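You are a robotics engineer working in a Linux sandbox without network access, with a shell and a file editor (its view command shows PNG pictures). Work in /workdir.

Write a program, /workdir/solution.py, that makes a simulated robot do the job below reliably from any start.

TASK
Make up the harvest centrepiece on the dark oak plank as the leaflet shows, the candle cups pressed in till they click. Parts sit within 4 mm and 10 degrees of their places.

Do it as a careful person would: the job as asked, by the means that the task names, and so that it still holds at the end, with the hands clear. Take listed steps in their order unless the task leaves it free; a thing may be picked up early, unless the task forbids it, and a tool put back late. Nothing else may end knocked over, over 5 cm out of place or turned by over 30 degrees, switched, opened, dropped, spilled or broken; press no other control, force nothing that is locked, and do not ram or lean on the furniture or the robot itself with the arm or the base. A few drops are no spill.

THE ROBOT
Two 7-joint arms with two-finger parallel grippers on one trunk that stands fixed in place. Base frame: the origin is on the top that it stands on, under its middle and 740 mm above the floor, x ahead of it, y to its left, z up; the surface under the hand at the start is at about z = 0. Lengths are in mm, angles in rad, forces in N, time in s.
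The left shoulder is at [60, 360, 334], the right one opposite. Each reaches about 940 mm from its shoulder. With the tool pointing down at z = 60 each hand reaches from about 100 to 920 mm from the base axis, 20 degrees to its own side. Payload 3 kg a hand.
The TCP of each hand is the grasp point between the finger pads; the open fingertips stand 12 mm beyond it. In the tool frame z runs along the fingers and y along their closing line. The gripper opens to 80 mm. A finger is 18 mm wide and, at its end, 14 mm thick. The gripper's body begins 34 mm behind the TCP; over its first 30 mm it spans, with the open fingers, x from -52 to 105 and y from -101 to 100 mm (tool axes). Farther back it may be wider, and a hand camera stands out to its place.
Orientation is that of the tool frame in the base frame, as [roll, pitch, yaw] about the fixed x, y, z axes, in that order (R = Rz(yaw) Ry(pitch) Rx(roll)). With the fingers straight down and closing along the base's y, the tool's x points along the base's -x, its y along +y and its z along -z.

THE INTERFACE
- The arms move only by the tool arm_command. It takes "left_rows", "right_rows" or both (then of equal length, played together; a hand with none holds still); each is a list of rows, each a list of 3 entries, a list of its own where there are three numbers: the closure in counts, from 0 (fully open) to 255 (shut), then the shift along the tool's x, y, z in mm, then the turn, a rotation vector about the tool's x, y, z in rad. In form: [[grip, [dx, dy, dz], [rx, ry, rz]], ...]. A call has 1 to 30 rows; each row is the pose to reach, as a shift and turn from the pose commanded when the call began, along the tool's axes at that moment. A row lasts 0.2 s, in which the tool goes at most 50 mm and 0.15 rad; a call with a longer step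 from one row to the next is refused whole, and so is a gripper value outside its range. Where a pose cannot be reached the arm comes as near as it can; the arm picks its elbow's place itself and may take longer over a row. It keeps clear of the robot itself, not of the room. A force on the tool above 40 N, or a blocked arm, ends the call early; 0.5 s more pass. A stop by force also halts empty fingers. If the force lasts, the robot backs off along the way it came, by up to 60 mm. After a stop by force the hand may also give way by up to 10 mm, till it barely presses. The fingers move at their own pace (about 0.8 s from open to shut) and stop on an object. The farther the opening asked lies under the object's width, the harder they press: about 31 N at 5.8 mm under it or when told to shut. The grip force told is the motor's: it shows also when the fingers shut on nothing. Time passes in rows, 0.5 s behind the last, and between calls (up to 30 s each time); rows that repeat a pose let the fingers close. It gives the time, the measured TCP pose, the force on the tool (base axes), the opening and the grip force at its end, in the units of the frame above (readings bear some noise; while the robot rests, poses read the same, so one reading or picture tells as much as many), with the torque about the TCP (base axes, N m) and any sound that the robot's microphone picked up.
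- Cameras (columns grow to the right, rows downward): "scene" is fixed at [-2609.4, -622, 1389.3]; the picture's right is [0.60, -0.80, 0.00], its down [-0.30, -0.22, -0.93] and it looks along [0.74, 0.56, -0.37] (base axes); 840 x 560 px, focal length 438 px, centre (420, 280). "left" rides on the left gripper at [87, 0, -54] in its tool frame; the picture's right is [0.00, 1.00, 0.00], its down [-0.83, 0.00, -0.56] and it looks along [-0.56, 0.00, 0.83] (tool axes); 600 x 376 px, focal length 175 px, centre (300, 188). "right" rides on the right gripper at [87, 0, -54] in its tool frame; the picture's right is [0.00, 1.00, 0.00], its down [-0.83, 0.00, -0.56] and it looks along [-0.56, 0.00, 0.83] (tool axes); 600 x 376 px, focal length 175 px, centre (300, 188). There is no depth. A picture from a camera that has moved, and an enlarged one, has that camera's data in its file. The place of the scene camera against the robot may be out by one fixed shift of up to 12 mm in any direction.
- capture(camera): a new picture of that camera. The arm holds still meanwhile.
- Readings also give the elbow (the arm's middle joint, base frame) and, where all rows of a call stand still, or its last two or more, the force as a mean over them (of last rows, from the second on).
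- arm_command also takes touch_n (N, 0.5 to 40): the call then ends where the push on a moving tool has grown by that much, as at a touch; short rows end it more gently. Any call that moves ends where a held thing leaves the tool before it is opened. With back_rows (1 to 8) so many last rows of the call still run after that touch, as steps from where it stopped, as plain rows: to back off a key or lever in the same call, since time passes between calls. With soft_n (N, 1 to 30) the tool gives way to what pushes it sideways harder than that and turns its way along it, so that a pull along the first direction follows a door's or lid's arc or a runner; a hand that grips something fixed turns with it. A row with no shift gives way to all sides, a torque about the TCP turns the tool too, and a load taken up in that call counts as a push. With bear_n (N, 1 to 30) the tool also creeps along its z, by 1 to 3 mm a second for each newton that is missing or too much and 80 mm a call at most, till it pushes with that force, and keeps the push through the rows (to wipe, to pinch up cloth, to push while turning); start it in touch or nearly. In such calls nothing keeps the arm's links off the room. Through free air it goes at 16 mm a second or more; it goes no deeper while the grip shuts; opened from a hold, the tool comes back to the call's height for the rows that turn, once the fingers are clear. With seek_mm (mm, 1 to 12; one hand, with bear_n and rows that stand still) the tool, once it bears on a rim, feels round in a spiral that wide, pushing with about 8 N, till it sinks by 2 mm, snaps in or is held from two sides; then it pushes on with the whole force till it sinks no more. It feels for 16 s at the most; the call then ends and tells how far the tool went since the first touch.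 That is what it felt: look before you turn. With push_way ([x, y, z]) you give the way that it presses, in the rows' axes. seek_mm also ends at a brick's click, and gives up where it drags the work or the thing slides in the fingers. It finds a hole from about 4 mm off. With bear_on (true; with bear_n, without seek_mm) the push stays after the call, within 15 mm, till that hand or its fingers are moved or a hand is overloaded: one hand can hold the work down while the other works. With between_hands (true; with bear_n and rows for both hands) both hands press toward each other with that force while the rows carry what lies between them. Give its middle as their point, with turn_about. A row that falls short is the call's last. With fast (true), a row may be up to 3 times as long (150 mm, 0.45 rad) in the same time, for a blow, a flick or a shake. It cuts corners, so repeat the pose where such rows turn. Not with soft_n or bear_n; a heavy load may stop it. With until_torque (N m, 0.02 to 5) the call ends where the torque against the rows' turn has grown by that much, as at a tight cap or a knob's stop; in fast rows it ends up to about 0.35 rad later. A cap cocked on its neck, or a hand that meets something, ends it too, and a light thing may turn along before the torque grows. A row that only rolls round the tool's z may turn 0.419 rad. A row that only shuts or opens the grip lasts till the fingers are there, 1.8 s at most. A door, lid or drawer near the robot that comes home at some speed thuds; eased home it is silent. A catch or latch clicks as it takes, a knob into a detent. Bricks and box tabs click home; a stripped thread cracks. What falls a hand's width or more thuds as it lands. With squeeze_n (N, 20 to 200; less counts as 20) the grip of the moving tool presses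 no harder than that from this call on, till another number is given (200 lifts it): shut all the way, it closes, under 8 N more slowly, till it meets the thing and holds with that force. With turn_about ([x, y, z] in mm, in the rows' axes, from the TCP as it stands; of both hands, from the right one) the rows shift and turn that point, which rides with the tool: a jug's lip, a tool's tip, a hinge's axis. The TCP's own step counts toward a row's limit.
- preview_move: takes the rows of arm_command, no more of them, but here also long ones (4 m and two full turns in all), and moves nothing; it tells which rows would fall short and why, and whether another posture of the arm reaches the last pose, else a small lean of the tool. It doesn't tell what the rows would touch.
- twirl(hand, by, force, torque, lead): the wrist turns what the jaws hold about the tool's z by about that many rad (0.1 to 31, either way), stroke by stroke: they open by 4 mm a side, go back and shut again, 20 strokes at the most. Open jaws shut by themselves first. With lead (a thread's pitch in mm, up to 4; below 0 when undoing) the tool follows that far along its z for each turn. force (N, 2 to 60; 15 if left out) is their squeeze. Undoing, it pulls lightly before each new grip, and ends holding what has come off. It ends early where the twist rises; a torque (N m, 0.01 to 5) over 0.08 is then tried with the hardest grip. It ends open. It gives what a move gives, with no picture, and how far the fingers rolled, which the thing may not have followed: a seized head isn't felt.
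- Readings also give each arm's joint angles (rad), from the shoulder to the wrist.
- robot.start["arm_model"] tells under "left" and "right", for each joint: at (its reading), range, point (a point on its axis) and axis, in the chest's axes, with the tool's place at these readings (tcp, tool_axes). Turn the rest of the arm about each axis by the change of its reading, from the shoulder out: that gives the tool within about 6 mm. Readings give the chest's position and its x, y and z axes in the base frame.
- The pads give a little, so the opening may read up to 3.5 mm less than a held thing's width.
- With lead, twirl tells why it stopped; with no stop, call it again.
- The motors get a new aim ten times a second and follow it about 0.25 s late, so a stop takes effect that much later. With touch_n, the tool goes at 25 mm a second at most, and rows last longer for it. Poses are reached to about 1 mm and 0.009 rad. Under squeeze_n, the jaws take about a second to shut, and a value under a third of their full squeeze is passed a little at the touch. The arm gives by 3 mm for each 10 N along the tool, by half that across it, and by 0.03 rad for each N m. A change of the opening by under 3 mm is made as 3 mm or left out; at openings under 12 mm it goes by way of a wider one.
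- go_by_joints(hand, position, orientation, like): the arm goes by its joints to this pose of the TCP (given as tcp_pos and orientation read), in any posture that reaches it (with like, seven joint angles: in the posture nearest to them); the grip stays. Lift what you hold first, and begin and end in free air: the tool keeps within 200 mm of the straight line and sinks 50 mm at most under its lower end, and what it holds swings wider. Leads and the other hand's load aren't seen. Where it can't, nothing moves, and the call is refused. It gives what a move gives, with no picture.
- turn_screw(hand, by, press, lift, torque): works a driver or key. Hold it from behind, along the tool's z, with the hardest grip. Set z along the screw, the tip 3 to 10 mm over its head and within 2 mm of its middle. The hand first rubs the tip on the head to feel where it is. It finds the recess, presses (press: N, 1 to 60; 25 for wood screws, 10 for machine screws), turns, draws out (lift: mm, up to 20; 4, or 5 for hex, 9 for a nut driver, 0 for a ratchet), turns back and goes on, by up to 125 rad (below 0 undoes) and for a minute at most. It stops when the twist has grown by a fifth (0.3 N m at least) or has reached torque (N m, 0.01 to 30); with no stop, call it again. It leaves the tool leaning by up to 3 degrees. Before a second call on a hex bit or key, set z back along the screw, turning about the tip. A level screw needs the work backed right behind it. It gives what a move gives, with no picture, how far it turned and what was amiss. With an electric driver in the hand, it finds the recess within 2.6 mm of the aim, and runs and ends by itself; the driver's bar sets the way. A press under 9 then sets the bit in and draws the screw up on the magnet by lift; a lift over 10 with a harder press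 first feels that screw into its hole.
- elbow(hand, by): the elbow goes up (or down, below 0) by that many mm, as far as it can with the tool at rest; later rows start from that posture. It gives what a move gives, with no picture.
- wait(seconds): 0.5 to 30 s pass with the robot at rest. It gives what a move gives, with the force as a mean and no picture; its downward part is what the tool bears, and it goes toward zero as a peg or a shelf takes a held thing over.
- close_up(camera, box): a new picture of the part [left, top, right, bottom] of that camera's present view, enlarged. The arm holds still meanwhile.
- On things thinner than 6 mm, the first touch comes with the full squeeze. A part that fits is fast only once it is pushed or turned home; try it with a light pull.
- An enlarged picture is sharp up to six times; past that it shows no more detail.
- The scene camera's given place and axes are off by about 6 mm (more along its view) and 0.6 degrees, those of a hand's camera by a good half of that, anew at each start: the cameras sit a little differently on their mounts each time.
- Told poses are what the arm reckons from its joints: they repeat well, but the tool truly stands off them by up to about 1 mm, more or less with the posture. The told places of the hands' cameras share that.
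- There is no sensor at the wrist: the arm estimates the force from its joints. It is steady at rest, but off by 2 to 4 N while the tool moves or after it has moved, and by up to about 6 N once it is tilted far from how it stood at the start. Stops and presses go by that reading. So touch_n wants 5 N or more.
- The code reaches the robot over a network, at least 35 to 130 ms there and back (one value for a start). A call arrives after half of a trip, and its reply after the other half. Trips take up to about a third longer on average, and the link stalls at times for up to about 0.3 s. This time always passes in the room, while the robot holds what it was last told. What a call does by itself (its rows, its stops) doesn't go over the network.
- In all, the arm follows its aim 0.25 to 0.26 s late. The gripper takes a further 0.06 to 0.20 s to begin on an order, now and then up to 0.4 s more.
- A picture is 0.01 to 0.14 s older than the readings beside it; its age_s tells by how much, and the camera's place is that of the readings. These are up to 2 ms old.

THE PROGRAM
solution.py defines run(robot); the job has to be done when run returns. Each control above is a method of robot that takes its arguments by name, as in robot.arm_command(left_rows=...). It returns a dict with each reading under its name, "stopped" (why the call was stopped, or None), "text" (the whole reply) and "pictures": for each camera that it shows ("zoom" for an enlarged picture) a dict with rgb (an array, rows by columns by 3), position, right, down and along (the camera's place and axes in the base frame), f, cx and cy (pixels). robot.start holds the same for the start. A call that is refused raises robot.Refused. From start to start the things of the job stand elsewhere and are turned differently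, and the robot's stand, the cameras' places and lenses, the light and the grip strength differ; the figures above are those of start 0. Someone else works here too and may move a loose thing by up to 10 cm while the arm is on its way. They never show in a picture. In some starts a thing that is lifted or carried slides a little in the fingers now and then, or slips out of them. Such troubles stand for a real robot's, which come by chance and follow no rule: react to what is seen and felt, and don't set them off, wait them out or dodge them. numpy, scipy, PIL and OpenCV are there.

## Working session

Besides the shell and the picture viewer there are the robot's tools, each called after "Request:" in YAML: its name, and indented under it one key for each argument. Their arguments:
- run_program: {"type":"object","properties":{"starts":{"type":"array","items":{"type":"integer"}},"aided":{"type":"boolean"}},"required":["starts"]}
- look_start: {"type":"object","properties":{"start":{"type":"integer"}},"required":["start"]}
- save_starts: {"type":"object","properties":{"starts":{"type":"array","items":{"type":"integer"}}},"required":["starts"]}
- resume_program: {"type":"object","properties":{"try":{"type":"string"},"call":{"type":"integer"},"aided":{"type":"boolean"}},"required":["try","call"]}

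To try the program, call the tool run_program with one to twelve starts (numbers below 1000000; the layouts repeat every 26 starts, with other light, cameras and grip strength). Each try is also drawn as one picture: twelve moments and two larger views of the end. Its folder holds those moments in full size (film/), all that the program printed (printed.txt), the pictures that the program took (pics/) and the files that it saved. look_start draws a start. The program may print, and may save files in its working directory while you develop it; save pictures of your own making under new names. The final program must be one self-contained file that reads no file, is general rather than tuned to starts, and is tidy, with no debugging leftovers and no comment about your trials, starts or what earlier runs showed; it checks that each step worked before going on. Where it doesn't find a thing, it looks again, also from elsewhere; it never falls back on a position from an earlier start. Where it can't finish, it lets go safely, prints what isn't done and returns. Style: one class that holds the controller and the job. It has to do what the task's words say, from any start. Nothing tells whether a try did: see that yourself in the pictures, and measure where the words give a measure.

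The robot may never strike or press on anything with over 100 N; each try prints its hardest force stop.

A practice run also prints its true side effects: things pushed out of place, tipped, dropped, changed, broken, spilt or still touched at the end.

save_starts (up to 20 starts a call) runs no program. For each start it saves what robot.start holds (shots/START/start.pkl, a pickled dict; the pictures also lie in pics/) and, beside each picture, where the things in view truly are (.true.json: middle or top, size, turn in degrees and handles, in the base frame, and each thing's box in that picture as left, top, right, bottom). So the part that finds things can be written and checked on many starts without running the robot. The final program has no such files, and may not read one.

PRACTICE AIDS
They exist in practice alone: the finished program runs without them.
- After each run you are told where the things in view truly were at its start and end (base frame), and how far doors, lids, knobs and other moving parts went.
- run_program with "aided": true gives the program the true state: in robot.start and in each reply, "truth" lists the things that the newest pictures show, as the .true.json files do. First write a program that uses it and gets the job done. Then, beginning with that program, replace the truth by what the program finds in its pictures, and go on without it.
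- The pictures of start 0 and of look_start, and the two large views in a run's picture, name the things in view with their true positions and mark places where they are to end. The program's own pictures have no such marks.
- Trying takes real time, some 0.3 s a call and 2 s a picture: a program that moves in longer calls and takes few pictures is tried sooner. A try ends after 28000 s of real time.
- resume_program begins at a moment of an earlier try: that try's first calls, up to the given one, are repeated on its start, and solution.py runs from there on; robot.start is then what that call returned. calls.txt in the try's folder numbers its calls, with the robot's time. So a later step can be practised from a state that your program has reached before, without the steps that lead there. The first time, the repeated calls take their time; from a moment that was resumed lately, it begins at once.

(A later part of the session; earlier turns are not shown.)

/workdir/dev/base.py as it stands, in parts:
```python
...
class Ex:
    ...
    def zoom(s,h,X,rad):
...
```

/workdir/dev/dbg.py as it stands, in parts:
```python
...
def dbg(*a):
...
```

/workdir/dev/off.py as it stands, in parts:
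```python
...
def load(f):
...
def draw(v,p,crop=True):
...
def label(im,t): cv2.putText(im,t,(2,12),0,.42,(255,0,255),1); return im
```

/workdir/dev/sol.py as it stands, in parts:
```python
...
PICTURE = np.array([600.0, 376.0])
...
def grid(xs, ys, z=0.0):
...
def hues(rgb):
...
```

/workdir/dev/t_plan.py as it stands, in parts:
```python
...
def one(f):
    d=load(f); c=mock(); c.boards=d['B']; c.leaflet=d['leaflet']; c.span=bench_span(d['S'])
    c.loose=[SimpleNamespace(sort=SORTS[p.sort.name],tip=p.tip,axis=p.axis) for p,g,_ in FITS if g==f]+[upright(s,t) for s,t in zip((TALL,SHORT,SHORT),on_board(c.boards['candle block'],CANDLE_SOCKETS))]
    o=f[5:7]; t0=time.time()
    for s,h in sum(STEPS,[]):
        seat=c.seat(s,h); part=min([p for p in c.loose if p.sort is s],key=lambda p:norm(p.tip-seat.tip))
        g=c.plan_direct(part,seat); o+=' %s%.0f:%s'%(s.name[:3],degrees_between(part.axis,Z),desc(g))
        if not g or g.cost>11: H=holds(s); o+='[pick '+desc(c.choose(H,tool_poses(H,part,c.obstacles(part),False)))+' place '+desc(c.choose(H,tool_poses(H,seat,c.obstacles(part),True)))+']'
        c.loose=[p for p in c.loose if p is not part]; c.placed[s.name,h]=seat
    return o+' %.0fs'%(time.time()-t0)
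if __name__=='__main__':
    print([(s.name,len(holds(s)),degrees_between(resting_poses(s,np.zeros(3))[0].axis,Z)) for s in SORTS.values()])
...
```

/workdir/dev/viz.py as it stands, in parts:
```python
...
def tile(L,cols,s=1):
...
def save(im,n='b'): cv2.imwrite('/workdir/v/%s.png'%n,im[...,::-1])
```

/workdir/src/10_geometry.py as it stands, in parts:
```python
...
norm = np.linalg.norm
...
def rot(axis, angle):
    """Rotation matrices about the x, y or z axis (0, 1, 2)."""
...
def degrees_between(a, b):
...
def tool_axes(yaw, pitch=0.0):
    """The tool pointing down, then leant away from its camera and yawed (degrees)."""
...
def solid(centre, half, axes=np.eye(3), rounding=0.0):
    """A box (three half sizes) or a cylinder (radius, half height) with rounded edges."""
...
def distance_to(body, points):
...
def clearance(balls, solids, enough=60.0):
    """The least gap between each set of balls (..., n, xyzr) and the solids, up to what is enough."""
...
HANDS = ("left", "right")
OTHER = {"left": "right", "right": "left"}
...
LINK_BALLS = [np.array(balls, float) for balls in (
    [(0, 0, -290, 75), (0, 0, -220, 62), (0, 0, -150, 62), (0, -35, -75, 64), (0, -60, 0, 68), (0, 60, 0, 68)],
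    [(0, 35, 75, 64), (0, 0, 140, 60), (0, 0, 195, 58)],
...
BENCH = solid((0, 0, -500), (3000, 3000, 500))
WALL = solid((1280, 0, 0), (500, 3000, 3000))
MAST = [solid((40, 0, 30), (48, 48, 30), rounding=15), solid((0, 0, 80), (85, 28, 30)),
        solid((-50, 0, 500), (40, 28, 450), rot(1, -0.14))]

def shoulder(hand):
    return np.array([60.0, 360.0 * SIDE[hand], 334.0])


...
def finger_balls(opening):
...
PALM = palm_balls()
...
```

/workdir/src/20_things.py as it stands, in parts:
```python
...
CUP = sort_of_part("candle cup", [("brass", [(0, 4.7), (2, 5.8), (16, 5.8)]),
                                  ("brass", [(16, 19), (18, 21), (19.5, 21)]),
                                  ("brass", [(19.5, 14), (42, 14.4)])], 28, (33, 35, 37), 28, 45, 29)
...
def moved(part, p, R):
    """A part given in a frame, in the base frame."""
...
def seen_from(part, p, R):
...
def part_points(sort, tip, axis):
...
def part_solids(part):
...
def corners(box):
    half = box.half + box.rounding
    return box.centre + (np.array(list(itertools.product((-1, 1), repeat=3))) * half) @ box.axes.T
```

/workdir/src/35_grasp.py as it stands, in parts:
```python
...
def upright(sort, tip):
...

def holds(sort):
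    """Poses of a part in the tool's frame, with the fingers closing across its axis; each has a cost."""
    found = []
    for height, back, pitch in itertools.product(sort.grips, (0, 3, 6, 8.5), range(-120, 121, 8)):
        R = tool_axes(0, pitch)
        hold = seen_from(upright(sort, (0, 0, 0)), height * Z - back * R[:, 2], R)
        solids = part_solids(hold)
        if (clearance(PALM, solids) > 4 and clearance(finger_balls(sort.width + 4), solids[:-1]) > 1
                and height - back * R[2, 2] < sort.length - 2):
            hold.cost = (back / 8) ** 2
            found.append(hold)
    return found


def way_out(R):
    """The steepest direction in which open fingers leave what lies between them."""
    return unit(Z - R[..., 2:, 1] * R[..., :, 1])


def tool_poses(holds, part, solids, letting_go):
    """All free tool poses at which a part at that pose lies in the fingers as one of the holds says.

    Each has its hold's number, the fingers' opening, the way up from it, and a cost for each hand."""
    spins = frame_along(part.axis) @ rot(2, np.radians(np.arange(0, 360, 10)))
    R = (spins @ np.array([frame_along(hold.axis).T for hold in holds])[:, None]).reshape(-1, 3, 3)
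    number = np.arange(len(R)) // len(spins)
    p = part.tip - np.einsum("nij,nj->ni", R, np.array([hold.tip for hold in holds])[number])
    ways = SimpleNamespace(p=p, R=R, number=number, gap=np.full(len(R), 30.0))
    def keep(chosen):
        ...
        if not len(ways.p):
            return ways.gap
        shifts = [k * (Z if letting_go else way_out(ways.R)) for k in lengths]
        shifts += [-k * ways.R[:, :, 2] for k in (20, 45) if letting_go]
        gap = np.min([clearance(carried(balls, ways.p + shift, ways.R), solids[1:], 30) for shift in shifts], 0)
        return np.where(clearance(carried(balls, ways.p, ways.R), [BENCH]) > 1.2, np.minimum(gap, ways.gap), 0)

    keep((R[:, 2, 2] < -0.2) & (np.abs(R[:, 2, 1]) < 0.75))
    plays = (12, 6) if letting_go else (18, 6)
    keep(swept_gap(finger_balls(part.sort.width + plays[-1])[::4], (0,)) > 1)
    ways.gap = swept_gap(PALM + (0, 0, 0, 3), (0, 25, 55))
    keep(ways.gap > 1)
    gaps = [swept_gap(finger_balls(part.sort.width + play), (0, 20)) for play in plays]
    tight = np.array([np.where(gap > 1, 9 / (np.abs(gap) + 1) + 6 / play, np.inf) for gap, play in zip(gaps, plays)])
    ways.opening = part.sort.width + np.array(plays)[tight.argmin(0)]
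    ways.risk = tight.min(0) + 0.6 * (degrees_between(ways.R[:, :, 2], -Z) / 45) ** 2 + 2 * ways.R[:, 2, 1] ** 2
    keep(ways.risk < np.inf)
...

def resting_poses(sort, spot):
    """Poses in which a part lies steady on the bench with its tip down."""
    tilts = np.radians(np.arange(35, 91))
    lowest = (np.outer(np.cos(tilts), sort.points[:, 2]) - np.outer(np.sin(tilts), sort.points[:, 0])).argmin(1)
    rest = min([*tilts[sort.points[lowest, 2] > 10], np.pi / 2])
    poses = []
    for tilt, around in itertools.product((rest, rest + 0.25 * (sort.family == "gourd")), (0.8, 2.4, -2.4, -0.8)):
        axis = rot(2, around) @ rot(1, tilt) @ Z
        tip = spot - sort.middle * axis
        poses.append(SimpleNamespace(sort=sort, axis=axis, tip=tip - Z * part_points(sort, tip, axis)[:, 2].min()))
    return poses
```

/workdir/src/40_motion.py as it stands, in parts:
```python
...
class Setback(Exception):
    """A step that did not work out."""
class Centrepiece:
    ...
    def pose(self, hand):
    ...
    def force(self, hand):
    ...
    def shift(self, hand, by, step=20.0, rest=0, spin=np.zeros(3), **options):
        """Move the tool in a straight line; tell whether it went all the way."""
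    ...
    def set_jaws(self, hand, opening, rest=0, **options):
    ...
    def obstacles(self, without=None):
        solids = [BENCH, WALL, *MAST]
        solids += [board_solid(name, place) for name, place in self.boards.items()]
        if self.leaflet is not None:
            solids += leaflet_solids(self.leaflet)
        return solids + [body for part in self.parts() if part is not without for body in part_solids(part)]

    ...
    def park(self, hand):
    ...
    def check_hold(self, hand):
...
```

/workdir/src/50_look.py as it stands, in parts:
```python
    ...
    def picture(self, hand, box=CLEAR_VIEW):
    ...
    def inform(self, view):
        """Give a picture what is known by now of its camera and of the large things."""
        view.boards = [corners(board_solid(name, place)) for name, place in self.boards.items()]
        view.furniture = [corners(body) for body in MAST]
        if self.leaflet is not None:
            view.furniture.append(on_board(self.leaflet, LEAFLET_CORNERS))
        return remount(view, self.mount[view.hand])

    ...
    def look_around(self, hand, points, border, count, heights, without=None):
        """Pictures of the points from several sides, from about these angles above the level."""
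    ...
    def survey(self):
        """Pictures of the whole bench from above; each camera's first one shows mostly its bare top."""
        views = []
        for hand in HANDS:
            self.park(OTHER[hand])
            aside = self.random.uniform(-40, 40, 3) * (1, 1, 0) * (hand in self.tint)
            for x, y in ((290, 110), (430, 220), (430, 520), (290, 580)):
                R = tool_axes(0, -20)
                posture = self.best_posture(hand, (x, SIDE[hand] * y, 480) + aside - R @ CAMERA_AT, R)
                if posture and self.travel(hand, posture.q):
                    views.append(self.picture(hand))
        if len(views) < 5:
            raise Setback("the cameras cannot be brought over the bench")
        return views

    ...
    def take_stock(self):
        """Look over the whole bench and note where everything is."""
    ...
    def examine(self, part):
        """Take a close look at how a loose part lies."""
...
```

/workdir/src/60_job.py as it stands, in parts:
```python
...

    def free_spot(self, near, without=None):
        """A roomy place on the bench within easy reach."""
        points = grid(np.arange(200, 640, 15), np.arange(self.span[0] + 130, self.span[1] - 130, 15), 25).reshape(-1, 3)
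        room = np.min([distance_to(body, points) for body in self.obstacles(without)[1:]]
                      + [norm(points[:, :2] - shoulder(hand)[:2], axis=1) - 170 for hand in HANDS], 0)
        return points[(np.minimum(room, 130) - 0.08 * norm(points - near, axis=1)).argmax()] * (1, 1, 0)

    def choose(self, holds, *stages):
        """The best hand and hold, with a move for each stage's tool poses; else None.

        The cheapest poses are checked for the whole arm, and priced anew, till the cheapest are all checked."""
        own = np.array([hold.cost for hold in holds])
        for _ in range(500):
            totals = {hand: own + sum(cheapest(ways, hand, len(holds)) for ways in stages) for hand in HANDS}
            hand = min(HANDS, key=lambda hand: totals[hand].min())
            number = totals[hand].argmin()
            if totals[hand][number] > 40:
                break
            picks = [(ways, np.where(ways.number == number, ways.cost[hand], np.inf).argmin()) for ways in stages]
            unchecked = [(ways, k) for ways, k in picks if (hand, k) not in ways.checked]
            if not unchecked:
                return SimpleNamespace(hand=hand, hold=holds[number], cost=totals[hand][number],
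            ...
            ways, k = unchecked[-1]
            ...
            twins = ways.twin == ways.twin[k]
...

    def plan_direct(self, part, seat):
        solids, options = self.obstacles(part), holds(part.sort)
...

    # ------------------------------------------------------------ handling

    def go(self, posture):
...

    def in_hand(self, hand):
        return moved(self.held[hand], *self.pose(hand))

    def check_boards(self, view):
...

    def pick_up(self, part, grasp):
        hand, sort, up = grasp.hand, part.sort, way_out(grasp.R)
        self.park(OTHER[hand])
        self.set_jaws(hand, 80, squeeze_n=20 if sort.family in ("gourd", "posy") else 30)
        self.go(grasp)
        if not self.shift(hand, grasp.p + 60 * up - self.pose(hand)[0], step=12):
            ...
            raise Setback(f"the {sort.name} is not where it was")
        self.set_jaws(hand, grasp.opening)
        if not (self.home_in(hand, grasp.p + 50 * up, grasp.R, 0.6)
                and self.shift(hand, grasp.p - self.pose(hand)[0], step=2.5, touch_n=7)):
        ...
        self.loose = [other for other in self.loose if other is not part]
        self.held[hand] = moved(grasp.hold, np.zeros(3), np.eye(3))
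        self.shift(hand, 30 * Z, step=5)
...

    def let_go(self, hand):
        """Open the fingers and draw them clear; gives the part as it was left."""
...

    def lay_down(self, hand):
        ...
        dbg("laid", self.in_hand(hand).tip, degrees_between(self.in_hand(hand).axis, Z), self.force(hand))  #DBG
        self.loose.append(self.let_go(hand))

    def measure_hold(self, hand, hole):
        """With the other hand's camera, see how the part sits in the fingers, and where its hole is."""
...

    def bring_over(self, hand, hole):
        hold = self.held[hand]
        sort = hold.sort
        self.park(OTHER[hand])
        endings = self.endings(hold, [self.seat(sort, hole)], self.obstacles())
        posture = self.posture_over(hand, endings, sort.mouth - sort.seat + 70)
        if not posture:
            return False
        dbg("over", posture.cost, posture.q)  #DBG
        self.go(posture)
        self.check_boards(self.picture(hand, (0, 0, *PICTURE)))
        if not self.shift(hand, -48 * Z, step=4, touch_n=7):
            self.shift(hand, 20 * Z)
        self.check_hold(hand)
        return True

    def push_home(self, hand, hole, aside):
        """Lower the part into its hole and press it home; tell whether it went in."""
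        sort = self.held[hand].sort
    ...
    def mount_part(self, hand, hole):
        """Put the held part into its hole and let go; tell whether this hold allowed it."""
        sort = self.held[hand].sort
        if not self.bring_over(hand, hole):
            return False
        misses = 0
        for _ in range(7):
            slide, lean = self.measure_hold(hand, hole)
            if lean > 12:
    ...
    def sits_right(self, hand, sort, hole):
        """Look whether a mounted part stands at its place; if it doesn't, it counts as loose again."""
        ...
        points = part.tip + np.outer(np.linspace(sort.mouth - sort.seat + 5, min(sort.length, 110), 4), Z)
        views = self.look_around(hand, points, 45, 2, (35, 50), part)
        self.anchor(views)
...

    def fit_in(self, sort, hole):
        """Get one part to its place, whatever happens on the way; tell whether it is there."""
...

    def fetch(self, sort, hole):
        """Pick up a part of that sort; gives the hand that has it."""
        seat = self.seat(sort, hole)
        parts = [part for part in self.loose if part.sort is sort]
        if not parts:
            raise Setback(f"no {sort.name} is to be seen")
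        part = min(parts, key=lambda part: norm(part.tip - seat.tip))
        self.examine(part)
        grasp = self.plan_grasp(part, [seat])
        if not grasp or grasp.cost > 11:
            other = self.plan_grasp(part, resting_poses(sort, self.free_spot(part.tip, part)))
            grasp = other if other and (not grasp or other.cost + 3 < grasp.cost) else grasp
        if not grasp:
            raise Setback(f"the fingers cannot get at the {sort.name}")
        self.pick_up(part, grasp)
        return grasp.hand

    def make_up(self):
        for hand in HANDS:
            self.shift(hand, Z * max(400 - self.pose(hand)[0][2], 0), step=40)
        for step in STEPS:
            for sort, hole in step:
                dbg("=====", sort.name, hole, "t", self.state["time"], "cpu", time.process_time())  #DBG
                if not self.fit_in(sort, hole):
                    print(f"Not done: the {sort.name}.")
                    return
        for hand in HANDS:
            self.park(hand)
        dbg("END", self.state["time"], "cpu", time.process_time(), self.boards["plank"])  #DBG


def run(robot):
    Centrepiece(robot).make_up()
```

View /workdir/v/b.png

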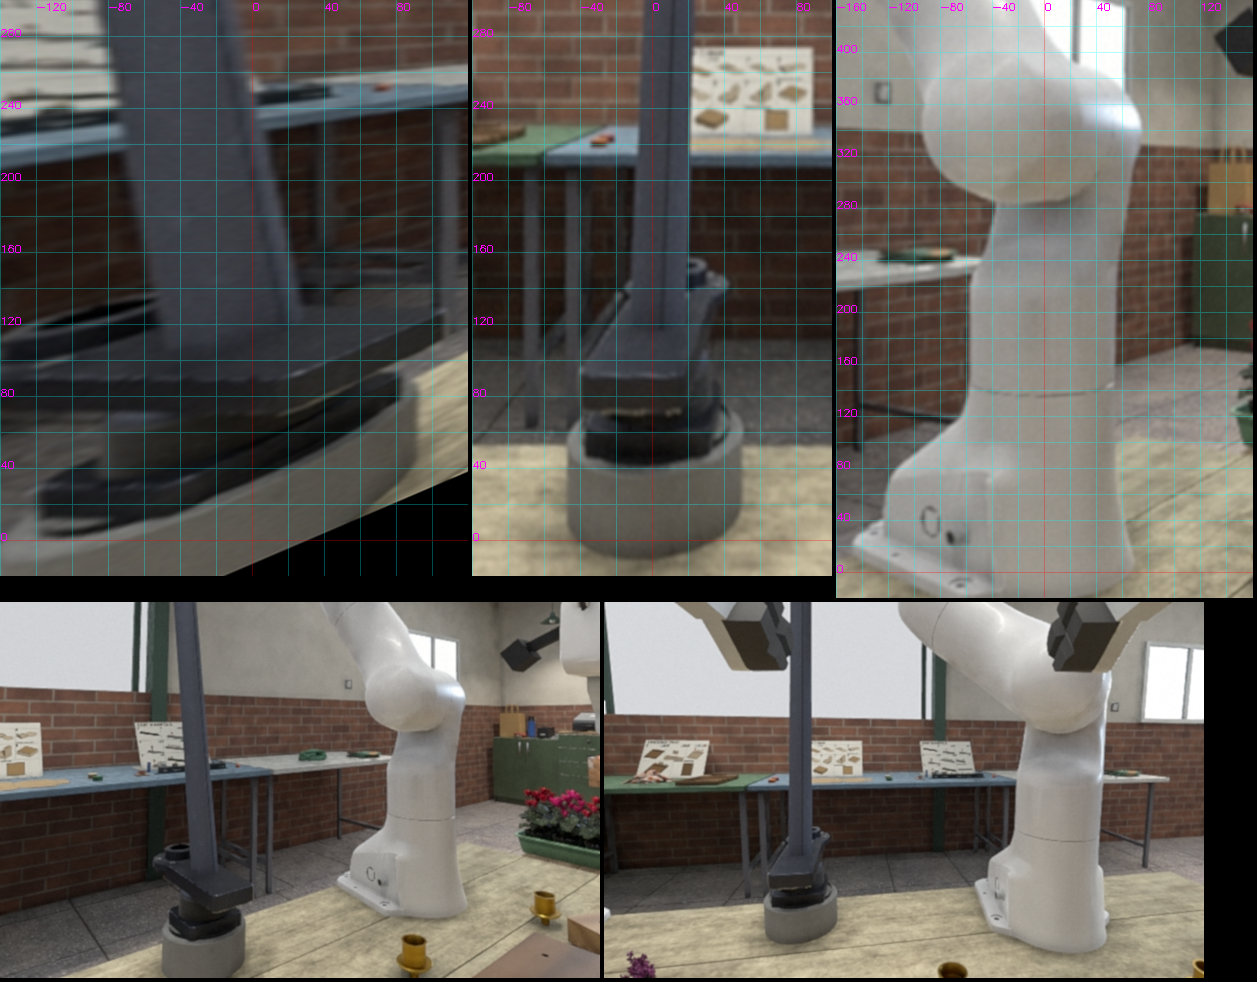

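```bash
cd /workdir; python3 - <<'E'
s=open('src/10_geometry.py').read()
i=s.index('MAST = '); j=s.index('def shoulder')
s=s[:i]+'''MAST = [solid((30, 0, 30), (52, 32)), solid((0, 0, 85), (85, 28, 18)),
        solid((-50, 0, 500), (35, 20, 450), rot(1, -0.14))]
PLINTHS = [body for y in (-360, 360) for body in (solid((60, y, 30), (72, 30)), solid((60, y, 120), (60, 120)),
                                                  solid((-15, y, 10), (85, 98, 10)), solid((0, y, 50), (70, 76, 50)))]


'''+s[j:]
s=s.replace('[(0, 0, -290, 75), (0, 0, -220, 62)','[(0, 0, -290, 68), (0, 0, -220, 60)')
open('src/10_geometry.py','w').write(s)
s=open('src/20_things.py').read()
s=s.replace("    half = box.half + box.rounding\n","    half = box.half[[0, -2, -1]] + box.rounding\n")
open('src/20_things.py','w').write(s)
s=open('src/40_motion.py').read()
s=s.replace("[BENCH, WALL, *MAST]","[BENCH, WALL, *MAST, *PLINTHS]")
open('src/40_motion.py','w').write(s)
s=open('src/50_look.py').read()
s=s.replace("for body in MAST]","for body in MAST + PLINTHS[2::4] + PLINTHS[3::4]]")
open('src/50_look.py','w').write(s)

s=open('src/35_grasp.py').read()
i=s.index('def holds'); j=s.index('def way_out')
s=s[:i]+'''def holds(sort, makeshift=False):
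    """Poses of a part in the tool's frame, each with a cost; makeshift ones are askew or by the very top."""
    askew = (0, 20, -20, 38, -38) if makeshift and sort.family == "gourd" else (0,)
    grips = sort.grips + (sort.length - 3,) * (makeshift and sort is CUP)
    found = []
    for height, back, pitch, skew in itertools.product(grips, (0, 3, 6, 8.5), range(-136, 137, 8), askew):
        R = rot(0, np.radians(skew)) @ tool_axes(0, pitch)
        p = height * Z - back * R[:, 2]
        hold = seen_from(upright(sort, (0, 0, 0)), p, R)
        solids = part_solids(hold)
        firm = [body for body, (colour, _) in zip(solids, sort.pieces) if colour != "heather"]
        overhang = max(p[2] + 3 - sort.length, 0)
        if (clearance(PALM, solids) > 4 and clearance(finger_balls(sort.width + 4), firm) > 1
                and (makeshift or not overhang)):
            hold.cost = (back / 8) ** 2 + (skew / 22) ** 2 + overhang / 3
            found.append(hold)
    return found


'''+s[j:]
s=s.replace("def tool_poses(holds, part, solids, letting_go):","def tool_poses(holds, part, solids, letting_go, matching=None):")
s=s.replace("    plays = (12, 6)","    if matching:\n        keep(np.isin(ways.number, matching.number[np.minimum(*matching.cost.values()) < 25]))\n    plays = (12, 6)")
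i=s.index('def resting_poses')
s=s[:i]+'''def resting_poses(sort, spot):
    """Poses in which a part rests on the bench with its tip down."""
    tilts = np.radians(np.arange(35, 91))
    lowest = (np.outer(np.cos(tilts), sort.points[:, 2]) - np.outer(np.sin(tilts), sort.points[:, 0])).argmin(1)
    tilt = min([*tilts[sort.points[lowest, 2] > 10], np.pi / 2]) + {"gourd": 0.1, "posy": -0.05}.get(sort.family, 0)
    for around in np.radians((0, 90, -90, 180, 45, -135, -45, 135)):
        axis = rot(2, around) @ rot(1, tilt) @ Z
        tip = spot - 0.55 * sort.length * axis
        yield SimpleNamespace(sort=sort, axis=axis, tip=tip + Z * (1 - part_points(sort, tip, axis)[:, 2].min()))


'''
open('src/35_grasp.py','w').write(s)

s=open('src/60_job.py').read()
i=s.index('    def free_spot'); j=s.index('    def choose')
s=s[:i]+'''    def free_spots(self, near, without=None):
        """Roomy places on the bench, those near a point first."""
        ys = np.arange(self.span[0] + 130, self.span[1] - 130, 15)
        points = grid(np.arange(150, 640, 15), ys, 20).reshape(-1, 3)
        room = np.min([distance_to(body, points) for body in self.obstacles(without)[1:]], 0)
        worth = np.where(room > 45, np.minimum(room, 120) - 0.12 * norm(points - near, axis=1), -np.inf)
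        for _ in range(5):
            if worth.max() > -np.inf:
                spot = points[worth.argmax()]
                worth[norm(points - spot, axis=1) < 150] = -np.inf
                yield spot * (1, 1, 0)

'''+s[j:]
i=s.index('    def plan_direct'); j=s.index('    # ------------------------------------------------------------ handling')
s=s[:i]+'''    def plan_stopover(self, sort, hole, options, stages, part=None):
        """The best plan to lay a part down so that it can be taken from there to its hole; else None."""
        seat, solids, plain = self.seat(sort, hole), self.obstacles(part), holds(sort)
        mounting = tool_poses(plain, seat, solids, True)
        best, least = None, np.inf
        for tried, spot in enumerate(self.free_spots(seat.tip, part)):
            for rest in resting_poses(sort, spot):
                onward = self.choose(plain, tool_poses(plain, rest, solids, False, mounting), mounting)
                if onward and onward.cost < least:
                    plan = self.choose(options, *stages, tool_poses(options, rest, solids, True, *stages))
                    if plan and plan.cost + onward.cost < least:
                        best, least = plan, plan.cost + onward.cost
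            if least < 12 + 4 * tried:
                break
        dbg("stopover", least, show(best))  #DBG
        return best, least

    def plan_grasp(self, part, hole):
        """The best plan to take a part to its hole, directly or by way of a stopover; else None."""
        solids, seat = self.obstacles(part), self.seat(part.sort, hole)
        best, least = None, np.inf
        for makeshift in (False, True)[:1 + (part.sort.family in ("cup", "gourd"))]:
            options = holds(part.sort, makeshift)
            taking = tool_poses(options, part, solids, False)
            if not self.choose(options, taking):
                continue
            plan = self.choose(options, taking, tool_poses(options, seat, solids, True, taking))
            dbg("direct", show(plan))  #DBG
            if plan and plan.cost < least:
                best, least, plan.direct = plan, plan.cost, True
            if least > 13:
                plan, cost = self.plan_stopover(part.sort, hole, options, [taking], part)
                if plan and cost + 3 < least:
                    best, least, plan.direct = plan, cost + 3, False
            if least < 16:
                break
        return best

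'''+s[j:]
s=s.replace('''    def pick_up(self, part, grasp):
        hand, sort, up = grasp.hand, part.sort, way_out(grasp.R)
        self.park(OTHER[hand])
        self.set_jaws(hand, 80, squeeze_n=20 if sort.family in ("gourd", "posy") else 30)
''','''    def pick_up(self, part, hold, grasp):
        hand, sort, up = grasp.hand, part.sort, way_out(grasp.R)
        self.set_jaws(hand, grasp.opening, squeeze_n=20 if sort.family in ("gourd", "posy") else 30)
''').replace("        self.set_jaws(hand, grasp.opening)\n","").replace("moved(grasp.hold, np.zeros(3), np.eye(3))","hold")
i=s.index('    def let_go'); j=s.index('    def measure_hold')
s=s[:i]+'''    def let_go(self, hand, opening):
        """Open the fingers and draw them clear; gives the part as it was left."""
        part = self.in_hand(hand)
        self.set_jaws(hand, opening, rest=2)
        self.held[hand] = None
        self.shift(hand, -45 * self.pose(hand)[1][:, 2], step=8)
        self.shift(hand, 50 * Z)
        return part

    def lay_down(self, move):
        """Lay the held part on a free place of the bench, from where it can be taken anew."""
        hand = move.hand
        self.go(move)
        if self.shift(hand, move.p + 10 * Z - self.pose(hand)[0], step=4, touch_n=7):
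            self.shift(hand, -11 * Z, step=0.6, touch_n=5)
        self.check_hold(hand)
        dbg("laid", self.in_hand(hand).tip, degrees_between(self.in_hand(hand).axis, Z), self.force(hand))  #DBG
        self.loose.append(self.let_go(hand, move.opening))

'''+s[j:]
i=s.index('    def bring_over'); j=s.index('    def push_home')
s=s[:i]+'''    def bring_over(self, hand, hole):
        """Carry the held part to just above its hole; gives the move, or None if this hold allows none."""
        hold = self.held[hand]
        sort, hold.cost = hold.sort, 0
        self.park(OTHER[hand])
        plan = self.choose([hold], tool_poses([hold], self.seat(sort, hole), self.obstacles(), True))
        if not plan:
            return None
        move = plan.moves[0]
        dbg("over", show(plan), move.q)  #DBG
        self.go(move)
        self.check_boards(self.picture(hand, (0, 0, *PICTURE)))
        if not self.shift(hand, Z * (sort.mouth + 22 - self.in_hand(hand).tip[2]), step=4, touch_n=7):
            self.shift(hand, 20 * Z)
        self.check_hold(hand)
        return move

'''+s[j:]
s=s.replace('''        if not self.bring_over(hand, hole):
            return False
        misses = 0
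        for _ in range(7):
''','''        move, misses = self.bring_over(hand, hole), 0
        for _ in range(7):
            if not move:
                return False
''').replace('''                if not self.bring_over(hand, hole):
                    return False
''','''                move = self.bring_over(hand, hole)
''').replace("                self.let_go(hand)\n","                self.let_go(hand, move.opening)\n")
s=s.replace("hand = min(HANDS, key=lambda hand: totals[hand].min())","hand = self.holder() or min(HANDS, key=lambda hand: totals[hand].min())")
i=s.index('    def fit_in'); j=s.index('    def make_up')
s=s[:i]+'''    def fetch(self, sort, hole):
        """Pick up a part of that sort, or lay it where it can be picked up better."""
        parts = [part for part in self.loose if part.sort is sort]
        if not parts:
            raise Setback(f"no {sort.name} is to be seen")
        part = min(parts, key=lambda part: norm(part.tip - self.seat(sort, hole).tip))
        self.examine(part)
        for hand in HANDS:
            self.park(hand)
        plan = self.plan_grasp(part, hole)
        if not plan:
            raise Setback(f"the fingers cannot get at the {sort.name}")
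        self.pick_up(part, plan.hold, plan.moves[0])
        if not plan.direct:
            self.lay_down(plan.moves[1])

    def fit_in(self, sort, hole):
        """Get one part to its place, whatever happens on the way; tell whether it is there."""
        lost = not self.boards
        for _ in range(7):
            try:
                if lost:
                    self.take_stock()
                    lost = False
                if not self.holder():
                    self.fetch(sort, hole)
                hand = self.holder()
                if hand and not self.mount_part(hand, hole):
                    self.park(OTHER[hand])
                    self.held[hand].cost = 0
                    plan, _ = self.plan_stopover(sort, hole, [self.held[hand]], [])
                    self.lay_down(plan.moves[0])
                elif hand and self.sits_right(hand, sort, hole):
                    return True
            except (Setback, self.robot.Refused) as trouble:
                print(f"Trying again: {trouble}.")
                dbg("SETBACK", trouble)  #DBG
                lost = True
        return False

'''+s[j:]
s=s.replace("    def in_hand(","    def holder(self):\n        return next((hand for hand in HANDS if self.held[hand]), None)\n\n    def in_hand(")
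s=s.replace("        views = self.look_around(hand, points, 45, 2, (35, 50), part)","        self.park(OTHER[hand])\n        views = self.look_around(hand, points, 45, 2, (35, 50), part)")
open('src/60_job.py','w').write(s)
E
cat >> dev/dbg.py <<'E'
def show(b):
    return 'NONE' if not b else '%s%.0f/l%s/a%.0f/s%.0f/h%.1f/o%.0f' % (b.hand[0].upper(), b.cost, ','.join('%.0f' % degrees_between(m.R[:, 2], -Z) for m in b.moves), np.degrees(np.arctan2(b.hold.axis[0], -b.hold.axis[2])), np.degrees(np.arcsin(b.hold.axis[1])), b.hold.cost, b.moves[0].opening - b.hold.sort.width)
E
sed -i '1i import os; os.environ["OPENBLAS_NUM_THREADS"]="1"' dev/dbg.py
sh dev/build.sh; cd dev; python3 - <<'E'
s=open('t_plan.py').read()
i=s.index("        g=c.plan_direct"); j=s.index("        c.loose=[p for p in c.loose if p is not")
s=s[:i]+'''        t1=time.time(); g=c.plan_grasp(part,h)
        if not g or not g.direct or g.cost>9: o+=' %s%.0f:%s%s(%.0fs)'%(s.name[:3],degrees_between(part.axis,Z),'' if not g or g.direct else '>',show(g),time.time()-t1)
'''+s[j:]
open('t_plan.py','w').write(s)
E
python3 t_plan.py | tail -10
```

```text
Traceback (most recent call last):
  File "/workdir/dev/t_plan.py", line 23, in <module>
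    print([(s.name,len(holds(s)),degrees_between(resting_poses(s,np.zeros(3))[0].axis,Z)) for s in SORTS.values()])
                                                 ~~~~~~~~~~~~~~~~~~~~~~~~~~~~^^^
TypeError: 'generator' object is not subscriptable
```

Request:
run_program:
  starts: [49,24]

```text
start 49: the program ran to its end; ended at 486 s after 275 calls; force stops 0; side effects: cp cup1 is still touched; picture: runs/015_start49/film.png
truly, at the start (base frame, mm): oak plank middle [269.0, -200.0, 23.0], turned 104.0 degrees; short candle middle [318.0, 125.0, 63.0], turned -109.0 degrees; tall candle middle [343.0, 196.0, 83.0], turned -109.0 degrees; short candle middle [294.0, 54.0, 63.0], turned -109.0 degrees; orange gourd middle [396.0, -523.0, 23.0], turned -38.0 degrees; green gourd middle [440.0, -195.0, 20.0], turned 11.0 degrees; striped gourd middle [436.0, -359.0, 31.0], turned 38.0 degrees; heather posy middle [457.0, -681.0, 14.0], turned 105.0 degrees; heather posy middle [278.0, -423.0, 36.0], turned -74.0 degrees; candle cup middle [456.0, 51.0, 21.0], turned -125.0 degrees; candle cup middle [464.0, -130.0, 21.0], turned 91.0 degrees; candle cup middle [185.0, 102.0, 17.0], turned 29.0 degrees; gourd block middle [258.0, -554.0, 17.0], turned -93.0 degrees; centrepiece leaflet middle [615.0, -251.0, 133.0], turned -92.0 degrees; candle block middle [285.0, 136.0, 17.0], turned -109.0 degrees
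truly, at the end (base frame, mm): oak plank middle [269.0, -200.0, 23.0], turned 104.0 degrees; short candle middle [318.0, 125.0, 63.0], turned -109.0 degrees; tall candle middle [343.0, 196.0, 83.0], turned -109.0 degrees; short candle middle [294.0, 54.0, 63.0], turned -109.0 degrees; white gourd middle [124.0, -509.0, 24.0], turned -48.0 degrees; orange gourd middle [396.0, -523.0, 23.0], turned -38.0 degrees; green gourd middle [440.0, -195.0, 20.0], turned 11.0 degrees; striped gourd middle [436.0, -359.0, 31.0], turned 38.0 degrees; heather posy middle [457.0, -681.0, 14.0], turned 105.0 degrees; heather posy middle [278.0, -423.0, 36.0], turned -74.0 degrees; candle cup middle [456.0, 51.0, 21.0], turned -125.0 degrees; candle cup middle [296.0, -322.0, 141.0], turned -17.0 degrees; candle cup middle [185.0, 102.0, 17.0], turned 29.0 degrees; gourd block middle [258.0, -554.0, 17.0], turned -93.0 degrees; centrepiece leaflet middle [615.0, -251.0, 133.0], turned -92.0 degrees
Trying again: the left arm finds no way.
Trying again: the left arm finds no way.
Trying again: the left arm finds no way.
Trying again: the left arm finds no way.
Trying again: the left arm finds no way.
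Trying again: the left arm finds no way.
Trying again: the left arm finds no way.
Not done: the candle cup.

start 24: the program ran to its end; ended at 738 s after 348 calls; force stops 0; side effects: none; picture: runs/015_start24/film.png
truly, at the start (base frame, mm): oak plank middle [332.0, 126.0, 23.0], turned -90.0 degrees; short candle middle [404.0, 455.0, 63.0], turned -113.0 degrees; tall candle middle [433.0, 525.0, 83.0], turned -113.0 degrees; short candle middle [376.0, 386.0, 63.0], turned -113.0 degrees; white gourd middle [293.0, -386.0, 30.0], turned 141.0 degrees; orange gourd middle [208.0, -8.0, 28.0], turned 17.0 degrees; green gourd middle [460.0, -242.0, 28.0], turned -22.0 degrees; striped gourd middle [206.0, -80.0, 31.0], turned 24.0 degrees; heather posy middle [463.0, -120.0, 14.0], turned 16.0 degrees; heather posy middle [129.0, -125.0, 14.0], turned 138.0 degrees; candle cup middle [229.0, 426.0, 21.0], turned -22.0 degrees; candle cup middle [188.0, 171.0, 21.0], turned -127.0 degrees; candle cup middle [456.0, 165.0, 21.0], turned -163.0 degrees; centrepiece leaflet middle [638.0, 10.0, 133.0], turned -94.0 degrees; candle block middle [372.0, 469.0, 17.0], turned -113.0 degrees; gourd block middle [325.0, -235.0, 17.0], turned -90.0 degrees
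truly, at the end (base frame, mm): 
Trying again: the candle cup is not where it was.
Trying again: the fingers cannot get at the candle cup.
Trying again: the fingers cannot get at the candle cup.
Trying again: the fingers cannot get at the candle cup.
Trying again: the fingers cannot get at the candle cup.
Trying again: the fingers cannot get at the candle cup.
Trying again: the fingers cannot get at the candle cup.
Trying again: the fingers cannot get at the candle cup.
Not done: the candle cup.
```

```bash
cd /workdir/runs; head -42 015_start49/log.txt | cut -c1-330; echo; grep -v "spot\|socket" 015_start24/log.txt | head -50 | cut -c1-250
```

```text
[   1] ===== candle cup 0 t 2.8 cpu 0.38
[  14] stock 1
[  44] calib 8 69 0.2 [ 269.67 -199.88    1.81] [1.74 2.51 3.39] [-1.56  2.04  0.26]
[  45]   anchor [(1, [0, 1, 2, 3, 4, 5, 6, 7, 8]), (2, [3, 4, 7, 8]), (3, []), (4, []), (5, [0, 1, 2, 3, 4, 5, 6, 7, 8]), (6, [0, 1, 2, 3, 4, 5, 6, 7, 8]), (7, [0, 1, 2, 3, 5, 6, 7]), (8, [0, 1, 2, 3, 5, 6, 7])] [-0.4  -0.14] 0.13 [ 0.66 -0.45 -0.26  0.43  0.08  0.27  0.    0.    0.   -0.   -0.   -0.   -0.12 -0.08 -0.3  -0.47 -0
[  47]   socket tall candle 0.49
[  47]   socket short candle 0.33
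[  47]   socket short candle 0.67
[  49]   spot heather posy [ 280. -414.   35.] [0.73 0.72 0.69] tilt 56.52 fit 0.47
[  50]   spot heather posy [ 444. -682.   17.] [0.72 0.69 0.31] tilt 83.67 fit 0.47
[  52]   spot orange gourd [ 400. -526.    8.] [0.72 0.4  0.27] tilt 144.15 fit 0.68
[  55]   spot striped gourd [ 436. -358.   35.] [0.8  0.43 0.35] tilt 2.96 fit 0.92
[  57]   spot candle cup [456.  50.  17.] [0.82 0.81 0.8 ] tilt 1.32 fit 0.81
[  59]   spot candle cup [ 464. -130.   17.] [0.81 0.8  0.34] tilt 2.32 fit 0.79
[  61]   spot candle cup [184. 102.  26.] [0.8  0.34 0.23] tilt 51.47 fit 0.67
[  64]   spot green gourd [ 444. -190.   26.] [0.76 0.4  0.33] tilt 62.14 fit 0.66
[  65]   spot white gourd [ 116. -510.   17.] [0.72 0.66 0.65] tilt 137.64 fit 0.72
[  84] examine candle cup [ 464.64 -129.88   28.42] [-0.46  0.74  0.25] tilt 1.31 fit 0.84 2
[  88] direct L3/l8,8/a8/s0/h0.0/o18
[  94]   check 21 0.48 0.82
[ 100]   shut 27.6 28.7 [-0.24 -0.44  0.38] [-1.45 -0.13  2.23]
[ 103] over L2/l8/a8/s0/h0.0/o12 [ 0.65  0.88  0.8   1.55 -0.77  0.9  -2.68]
[ 108] REFUSED left it found no way there; nothing moved [ 0.67  0.83  0.7   1.58 -0.7   0.88 -2.52] [ 0.65  0.88  0.8   1.55 -0.77  0.9  -2.68]
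[ 108] REFUSED left it found no way there; nothing moved [ 0.67  0.83  0.7   1.58 -0.7   0.88 -2.52] [ 0.65  0.88  0.8   1.55 -0.77  0.9  -2.68]
[ 108] REFUSED left it found no way there; nothing moved [ 0.67  0.83  0.7   1.58 -0.7   0.88 -2.52] [ 0.65  0.88  0.8   1.55 -0.77  0.9  -2.68]
[ 108] SETBACK the left arm finds no way
[ 134] stock 3
[ 135]   anchor [(22, [1, 2, 3, 4, 5, 6, 7, 8]), (23, [4, 7, 8]), (24, []), (25, []), (26, [0, 1, 2, 3, 4, 5, 6, 7, 8]), (27, [0, 1, 2, 3, 4, 5, 6, 7, 8]), (28, [0, 1, 2, 3, 5, 6, 7]), (29, [0, 1, 2, 3, 5, 6, 7])] [-0.87  1.13] 0.08 [ 0.48 -0.31 -0.46  0.8  -0.05  0.12  0.    0.   -0.   -0.   -0.   -0.   -0.19 -0.28 -0.33 -0.19 
[ 137]   socket tall candle 0.4
[ 137]   socket short candle 0.65
[ 137]   socket short candle 0.66
[ 139]   spot heather posy [ 280. -414.   35.] [0.73 0.72 0.7 ] tilt 56.24 fit 0.47
[ 141]   spot heather posy [ 448. -686.    8.] [0.72 0.7  0.6 ] tilt 87.2 fit 0.49
[ 143]   spot orange gourd [ 400. -526.    8.] [0.71 0.42 0.27] tilt 143.76 fit 0.7
[ 145]   spot striped gourd [ 436. -358.   35.] [0.79 0.43 0.32] tilt 5.19 fit 0.92
[ 147]   spot candle cup [456.  50.  17.] [0.82 0.81 0.4 ] tilt 2.81 fit 0.84
[ 149]   spot candle cup [184. 102.  26.] [0.81 0.4  0.31] tilt 50.02 fit 0.67
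[ 150]   spot candle cup [688. 310.  62.] [0.31 0.3  0.26] tilt 115.83 fit 0.07
[ 151]   spot candle cup [684. 170.  62.] [0.31 0.3  0.26] tilt 55.58 fit 0.02
[ 152]   spot candle cup [668. 290.  71.] [0.31 0.3  0.26] tilt 61.71 fit 0.05
[ 155]   spot green gourd [ 444. -190.   26.] [0.76 0.37 0.36] tilt 60.77 fit 0.64
[ 157]   spot white gourd [ 116. -510.   17.] [0.7  0.66 0.66] tilt 48.83 fit 0.8
[ 175] over L3/l8/a8/s0/h0.0/o12 [ 0.65  0.88  0.8   1.55 -0.77  0.9  -2.68]

[   1] ===== candle cup 0 t 2.7 cpu 0.4
[  15] stock 1
[  43] calib 8 71 0.18 [332.19 125.21   4.72] [ 0.91 -0.84  5.65] [ 0.15 -1.99  3.34]
[  44]   anchor [(1, [0, 1, 2, 3, 4, 5, 6, 7, 8]), (2, [0, 1, 2, 3, 4, 5, 6, 7, 8]), (3, [0, 1, 2, 5, 6]), (4, [0, 1, 2, 5, 6]), (5, [0, 1, 2, 3, 4, 5, 6, 7, 8]), (6, [1, 2, 3, 4, 6, 7, 8]), (7, []), (8, [])] [-0.11 -0.13] 0.27 [ 0.51  0.17  0.12  0.
[  87] examine candle cup [455.66 164.87  29.24] [0.04 0.85 1.37] tilt 0.55 fit 0.83 2
[  91] direct L3/l1,0/a0/s0/h0.0/o18
[  94]   check 21 1.03 -1.0
[  94] SETBACK the candle cup is not where it was
[ 107] stock 3
[ 108]   anchor [(22, [0, 1, 2, 3, 4, 5, 6, 7, 8]), (23, [0, 1, 2, 3, 4, 5, 6, 7, 8]), (24, [0, 1, 2, 5, 6]), (25, [0, 1, 5, 6]), (26, [0, 1, 2, 3, 4, 5, 6, 7, 8]), (27, [1, 2, 3, 4, 6, 7, 8]), (28, []), (29, [])] [ 0.27 -0.47] 0.25 [ 0.28 -0.06  0.0
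[ 147] examine candle cup [187.41 170.81  29.13] [0.18 0.87 0.87] tilt 0.66 fit 0.82 4
[ 151] direct R3/l1,0/a0/s0/h0.0/o18
[ 156]   check 34 0.09 0.83
[ 163]   shut 28.1 27.0 [-0.36 -0.35 -0.53] [-0.24 -0.25  0.23]
[ 166] over R2/l0/a0/s0/h0.0/o12 [ 0.86  0.65  0.31  1.65 -0.24  0.88 -2.06]
[ 187]   anchor [(36, [0, 1, 5]), (37, [0, 1, 5])] [0.28 0.24] 0.07 [-0.29 -0.03  0.03  0.16 -0.07 -0.22] max 0.09
[ 187] measured candle cup [-1.59  0.04  0.31] 0.2 fit 0.59 open 28.1 5
[ 192]   aligned [ 0.39  0.5  -0.  ] [0.6 1.2 0.2]
[ 195]   shift right [ -0.  -0. -20.] stopped in row 13 (right hand): the force on the tool changed by as much as was asked; the commanded pose now lies on the row's line, as far along as the tool got None [-0.1  0.6  1.3]
[ 195]   push 12.09 [-0.1  0.6  1.3] [-0.21  0.4 ] False
[ 197]   push 11.89 [-0.77 -1.17  4.96] [-0.11  0.4 ] False
[ 199]   push 11.29 [-1.53 -2.37  7.05] [0.09 0.7 ] False
[ 211]   anchor [(38, [0, 1, 5]), (39, [0, 1, 5])] [0.02 0.02] 0.02 [ 0.28 -0.04 -0.39 -0.29  0.03  0.01] max 0.12
[ 211] measured candle cup [0.12 0.15 0.48] 0.41 fit 0.58 open 28.1 6
[ 216]   aligned [-0.21  0.37 -0.09] [-0.7  1.4  0.3]
[ 220]   shift right [ -0.  -0. -20.] stopped in row 14 (right hand): the force on the tool changed by as much as was asked; the commanded pose now lies on the row's line, as far along as the tool got None [-2.3  0.7 -0.2]
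[ 220]   push 11.22 [-2.3  0.7 -0.2] [0.29 0.47] False
[ 221]   push 11.22 [-1.1   1.03  3.13] [-0.01  0.07] False
[ 223]   push 10.72 [-2.27 -0.6   6.11] [ 0.09 -0.03] False
[ 225]   push 7.52 [-1.99 -0.88  4.51] [0.29 0.17] False
[ 226]   push 6.72 [-2.11 -1.73  5.84] [0.09 0.17] False
[ 228]   push 6.32 [-2.52 -3.22  8.61] [0.09 0.27] False
[ 230]   push 5.62 [-3.62 -4.68 12.13] [0.19 0.07] False
[ 232]   push 5.22 [-4.19 -6.2  15.  ] [0.19 0.17] False
[ 233]   push 4.42 [-4.53 -8.2  18.21] [0.29 0.17] False
[ 235]   shift right [-0. -0. -2.] None snap [-2.54 -7.08 15.61]
[ 235]   push 0.82 [-2.54 -7.08 15.61] [0.09 0.07] True
[ 245]   anchor [(40, [1, 5]), (41, [5])] [ 0.24 -0.32] -0.01 [-0.04  0.03  0.1  -0.07  0.11  0.15] max 0.06
[ 245] verify candle cup [ 0.23 -0.31  1.42] 4.13 fit 0.84 7
[ 245] ===== candle cup 2 t 309.7 cpu 57.21
[ 258] examine candle cup [482.79  75.04  13.62] [ 0.07  0.68 -0.79] tilt 179.88 fit 0.91 8
[ 261] SETBACK the fingers cannot get at the candle cup
[ 275] stock 9
[ 276]   anchor [(45, [1, 2, 3, 4, 5, 6, 7, 8]), (46, [1, 2, 3, 4, 5, 6, 7, 8]), (47, [1, 2, 5, 6, 7]), (48, [1, 2, 5, 6]), (49, [1, 2, 3, 4, 5, 6, 7, 8]), (50, [1, 2, 3, 4, 6, 7, 8]), (51, []), (52, [])] [-0.39 -0.44] 0.15 [ 0.66 -0.26  0.14  0.23  
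[ 318] examine candle cup [482.81  75.01  13.65] [-0.48 -0.05 -0.39] tilt 179.85 fit 0.91 10
[ 321] SETBACK the fingers cannot get at the candle cup
[ 334] stock 11
[ 336]   anchor [(56, [1, 2, 3, 4, 5, 6, 7, 8]), (57, [1, 2, 3, 4, 5, 6, 7, 8]), (58, [1, 2, 5, 6]), (59, [1, 5, 6]), (60, [1, 2, 3, 4, 5, 6, 7, 8]), (61, [1, 2, 3, 4, 6, 7, 8]), (62, []), (63, [])] [-0.61 -0.49] 0.1 [ 0.7  -0.73  0.05 -0.07  0.82 -0
[ 375] examine candle cup [482.78  74.9   13.98] [-0.25  0.46 -0.31] tilt 179.76 fit 0.9 12
[ 378] SETBACK the fingers cannot get at the candle cup
```

```bash
cd /workdir/dev; cat > see.py <<'E'
from off import *
def rehydrate(vs):
    for v in vs: v.hues=hues(v.rgb)-v.tint; v.likeness={}
    return vs
def get(run,n):
    return pickle.load(open(glob.glob('/workdir/runs/%s/d%03d_*.pkl'%(run.replace('_','_start'),n))[0],'rb'))
if __name__=='__main__':
    L=[]
    for a in sys.argv[2:]:
        run,ns=a.split(':')
        for n in ns.split(','):
            if n[0]=='p':
                f=sorted(glob.glob('/workdir/runs/%s/pics/*zoom.png'%run.replace('_','_start')),key=lambda f:int(f.split('/')[-1].split('_')[0]))[int(n[1:])-1]; L.append(label(cv2.imread(f)[::-1,::-1,::-1].copy(),run+n))
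            else:
                o=get(run,int(n))
                if isinstance(o,list): L+=[v.rgb[::-1,::-1] for v in o]
                else: L+=[label(draw(v,o[1],False)[::-1,::-1].copy(),'%s d%s'%(run,n)) for v in o[0]]
    s=float(sys.argv[1]); save(tile(L,int(2.9/s),s))
E
python3 see.py .7 015_24:p20,p21,p33,p34,5,7,8,p35
```

```text
(no output)
```

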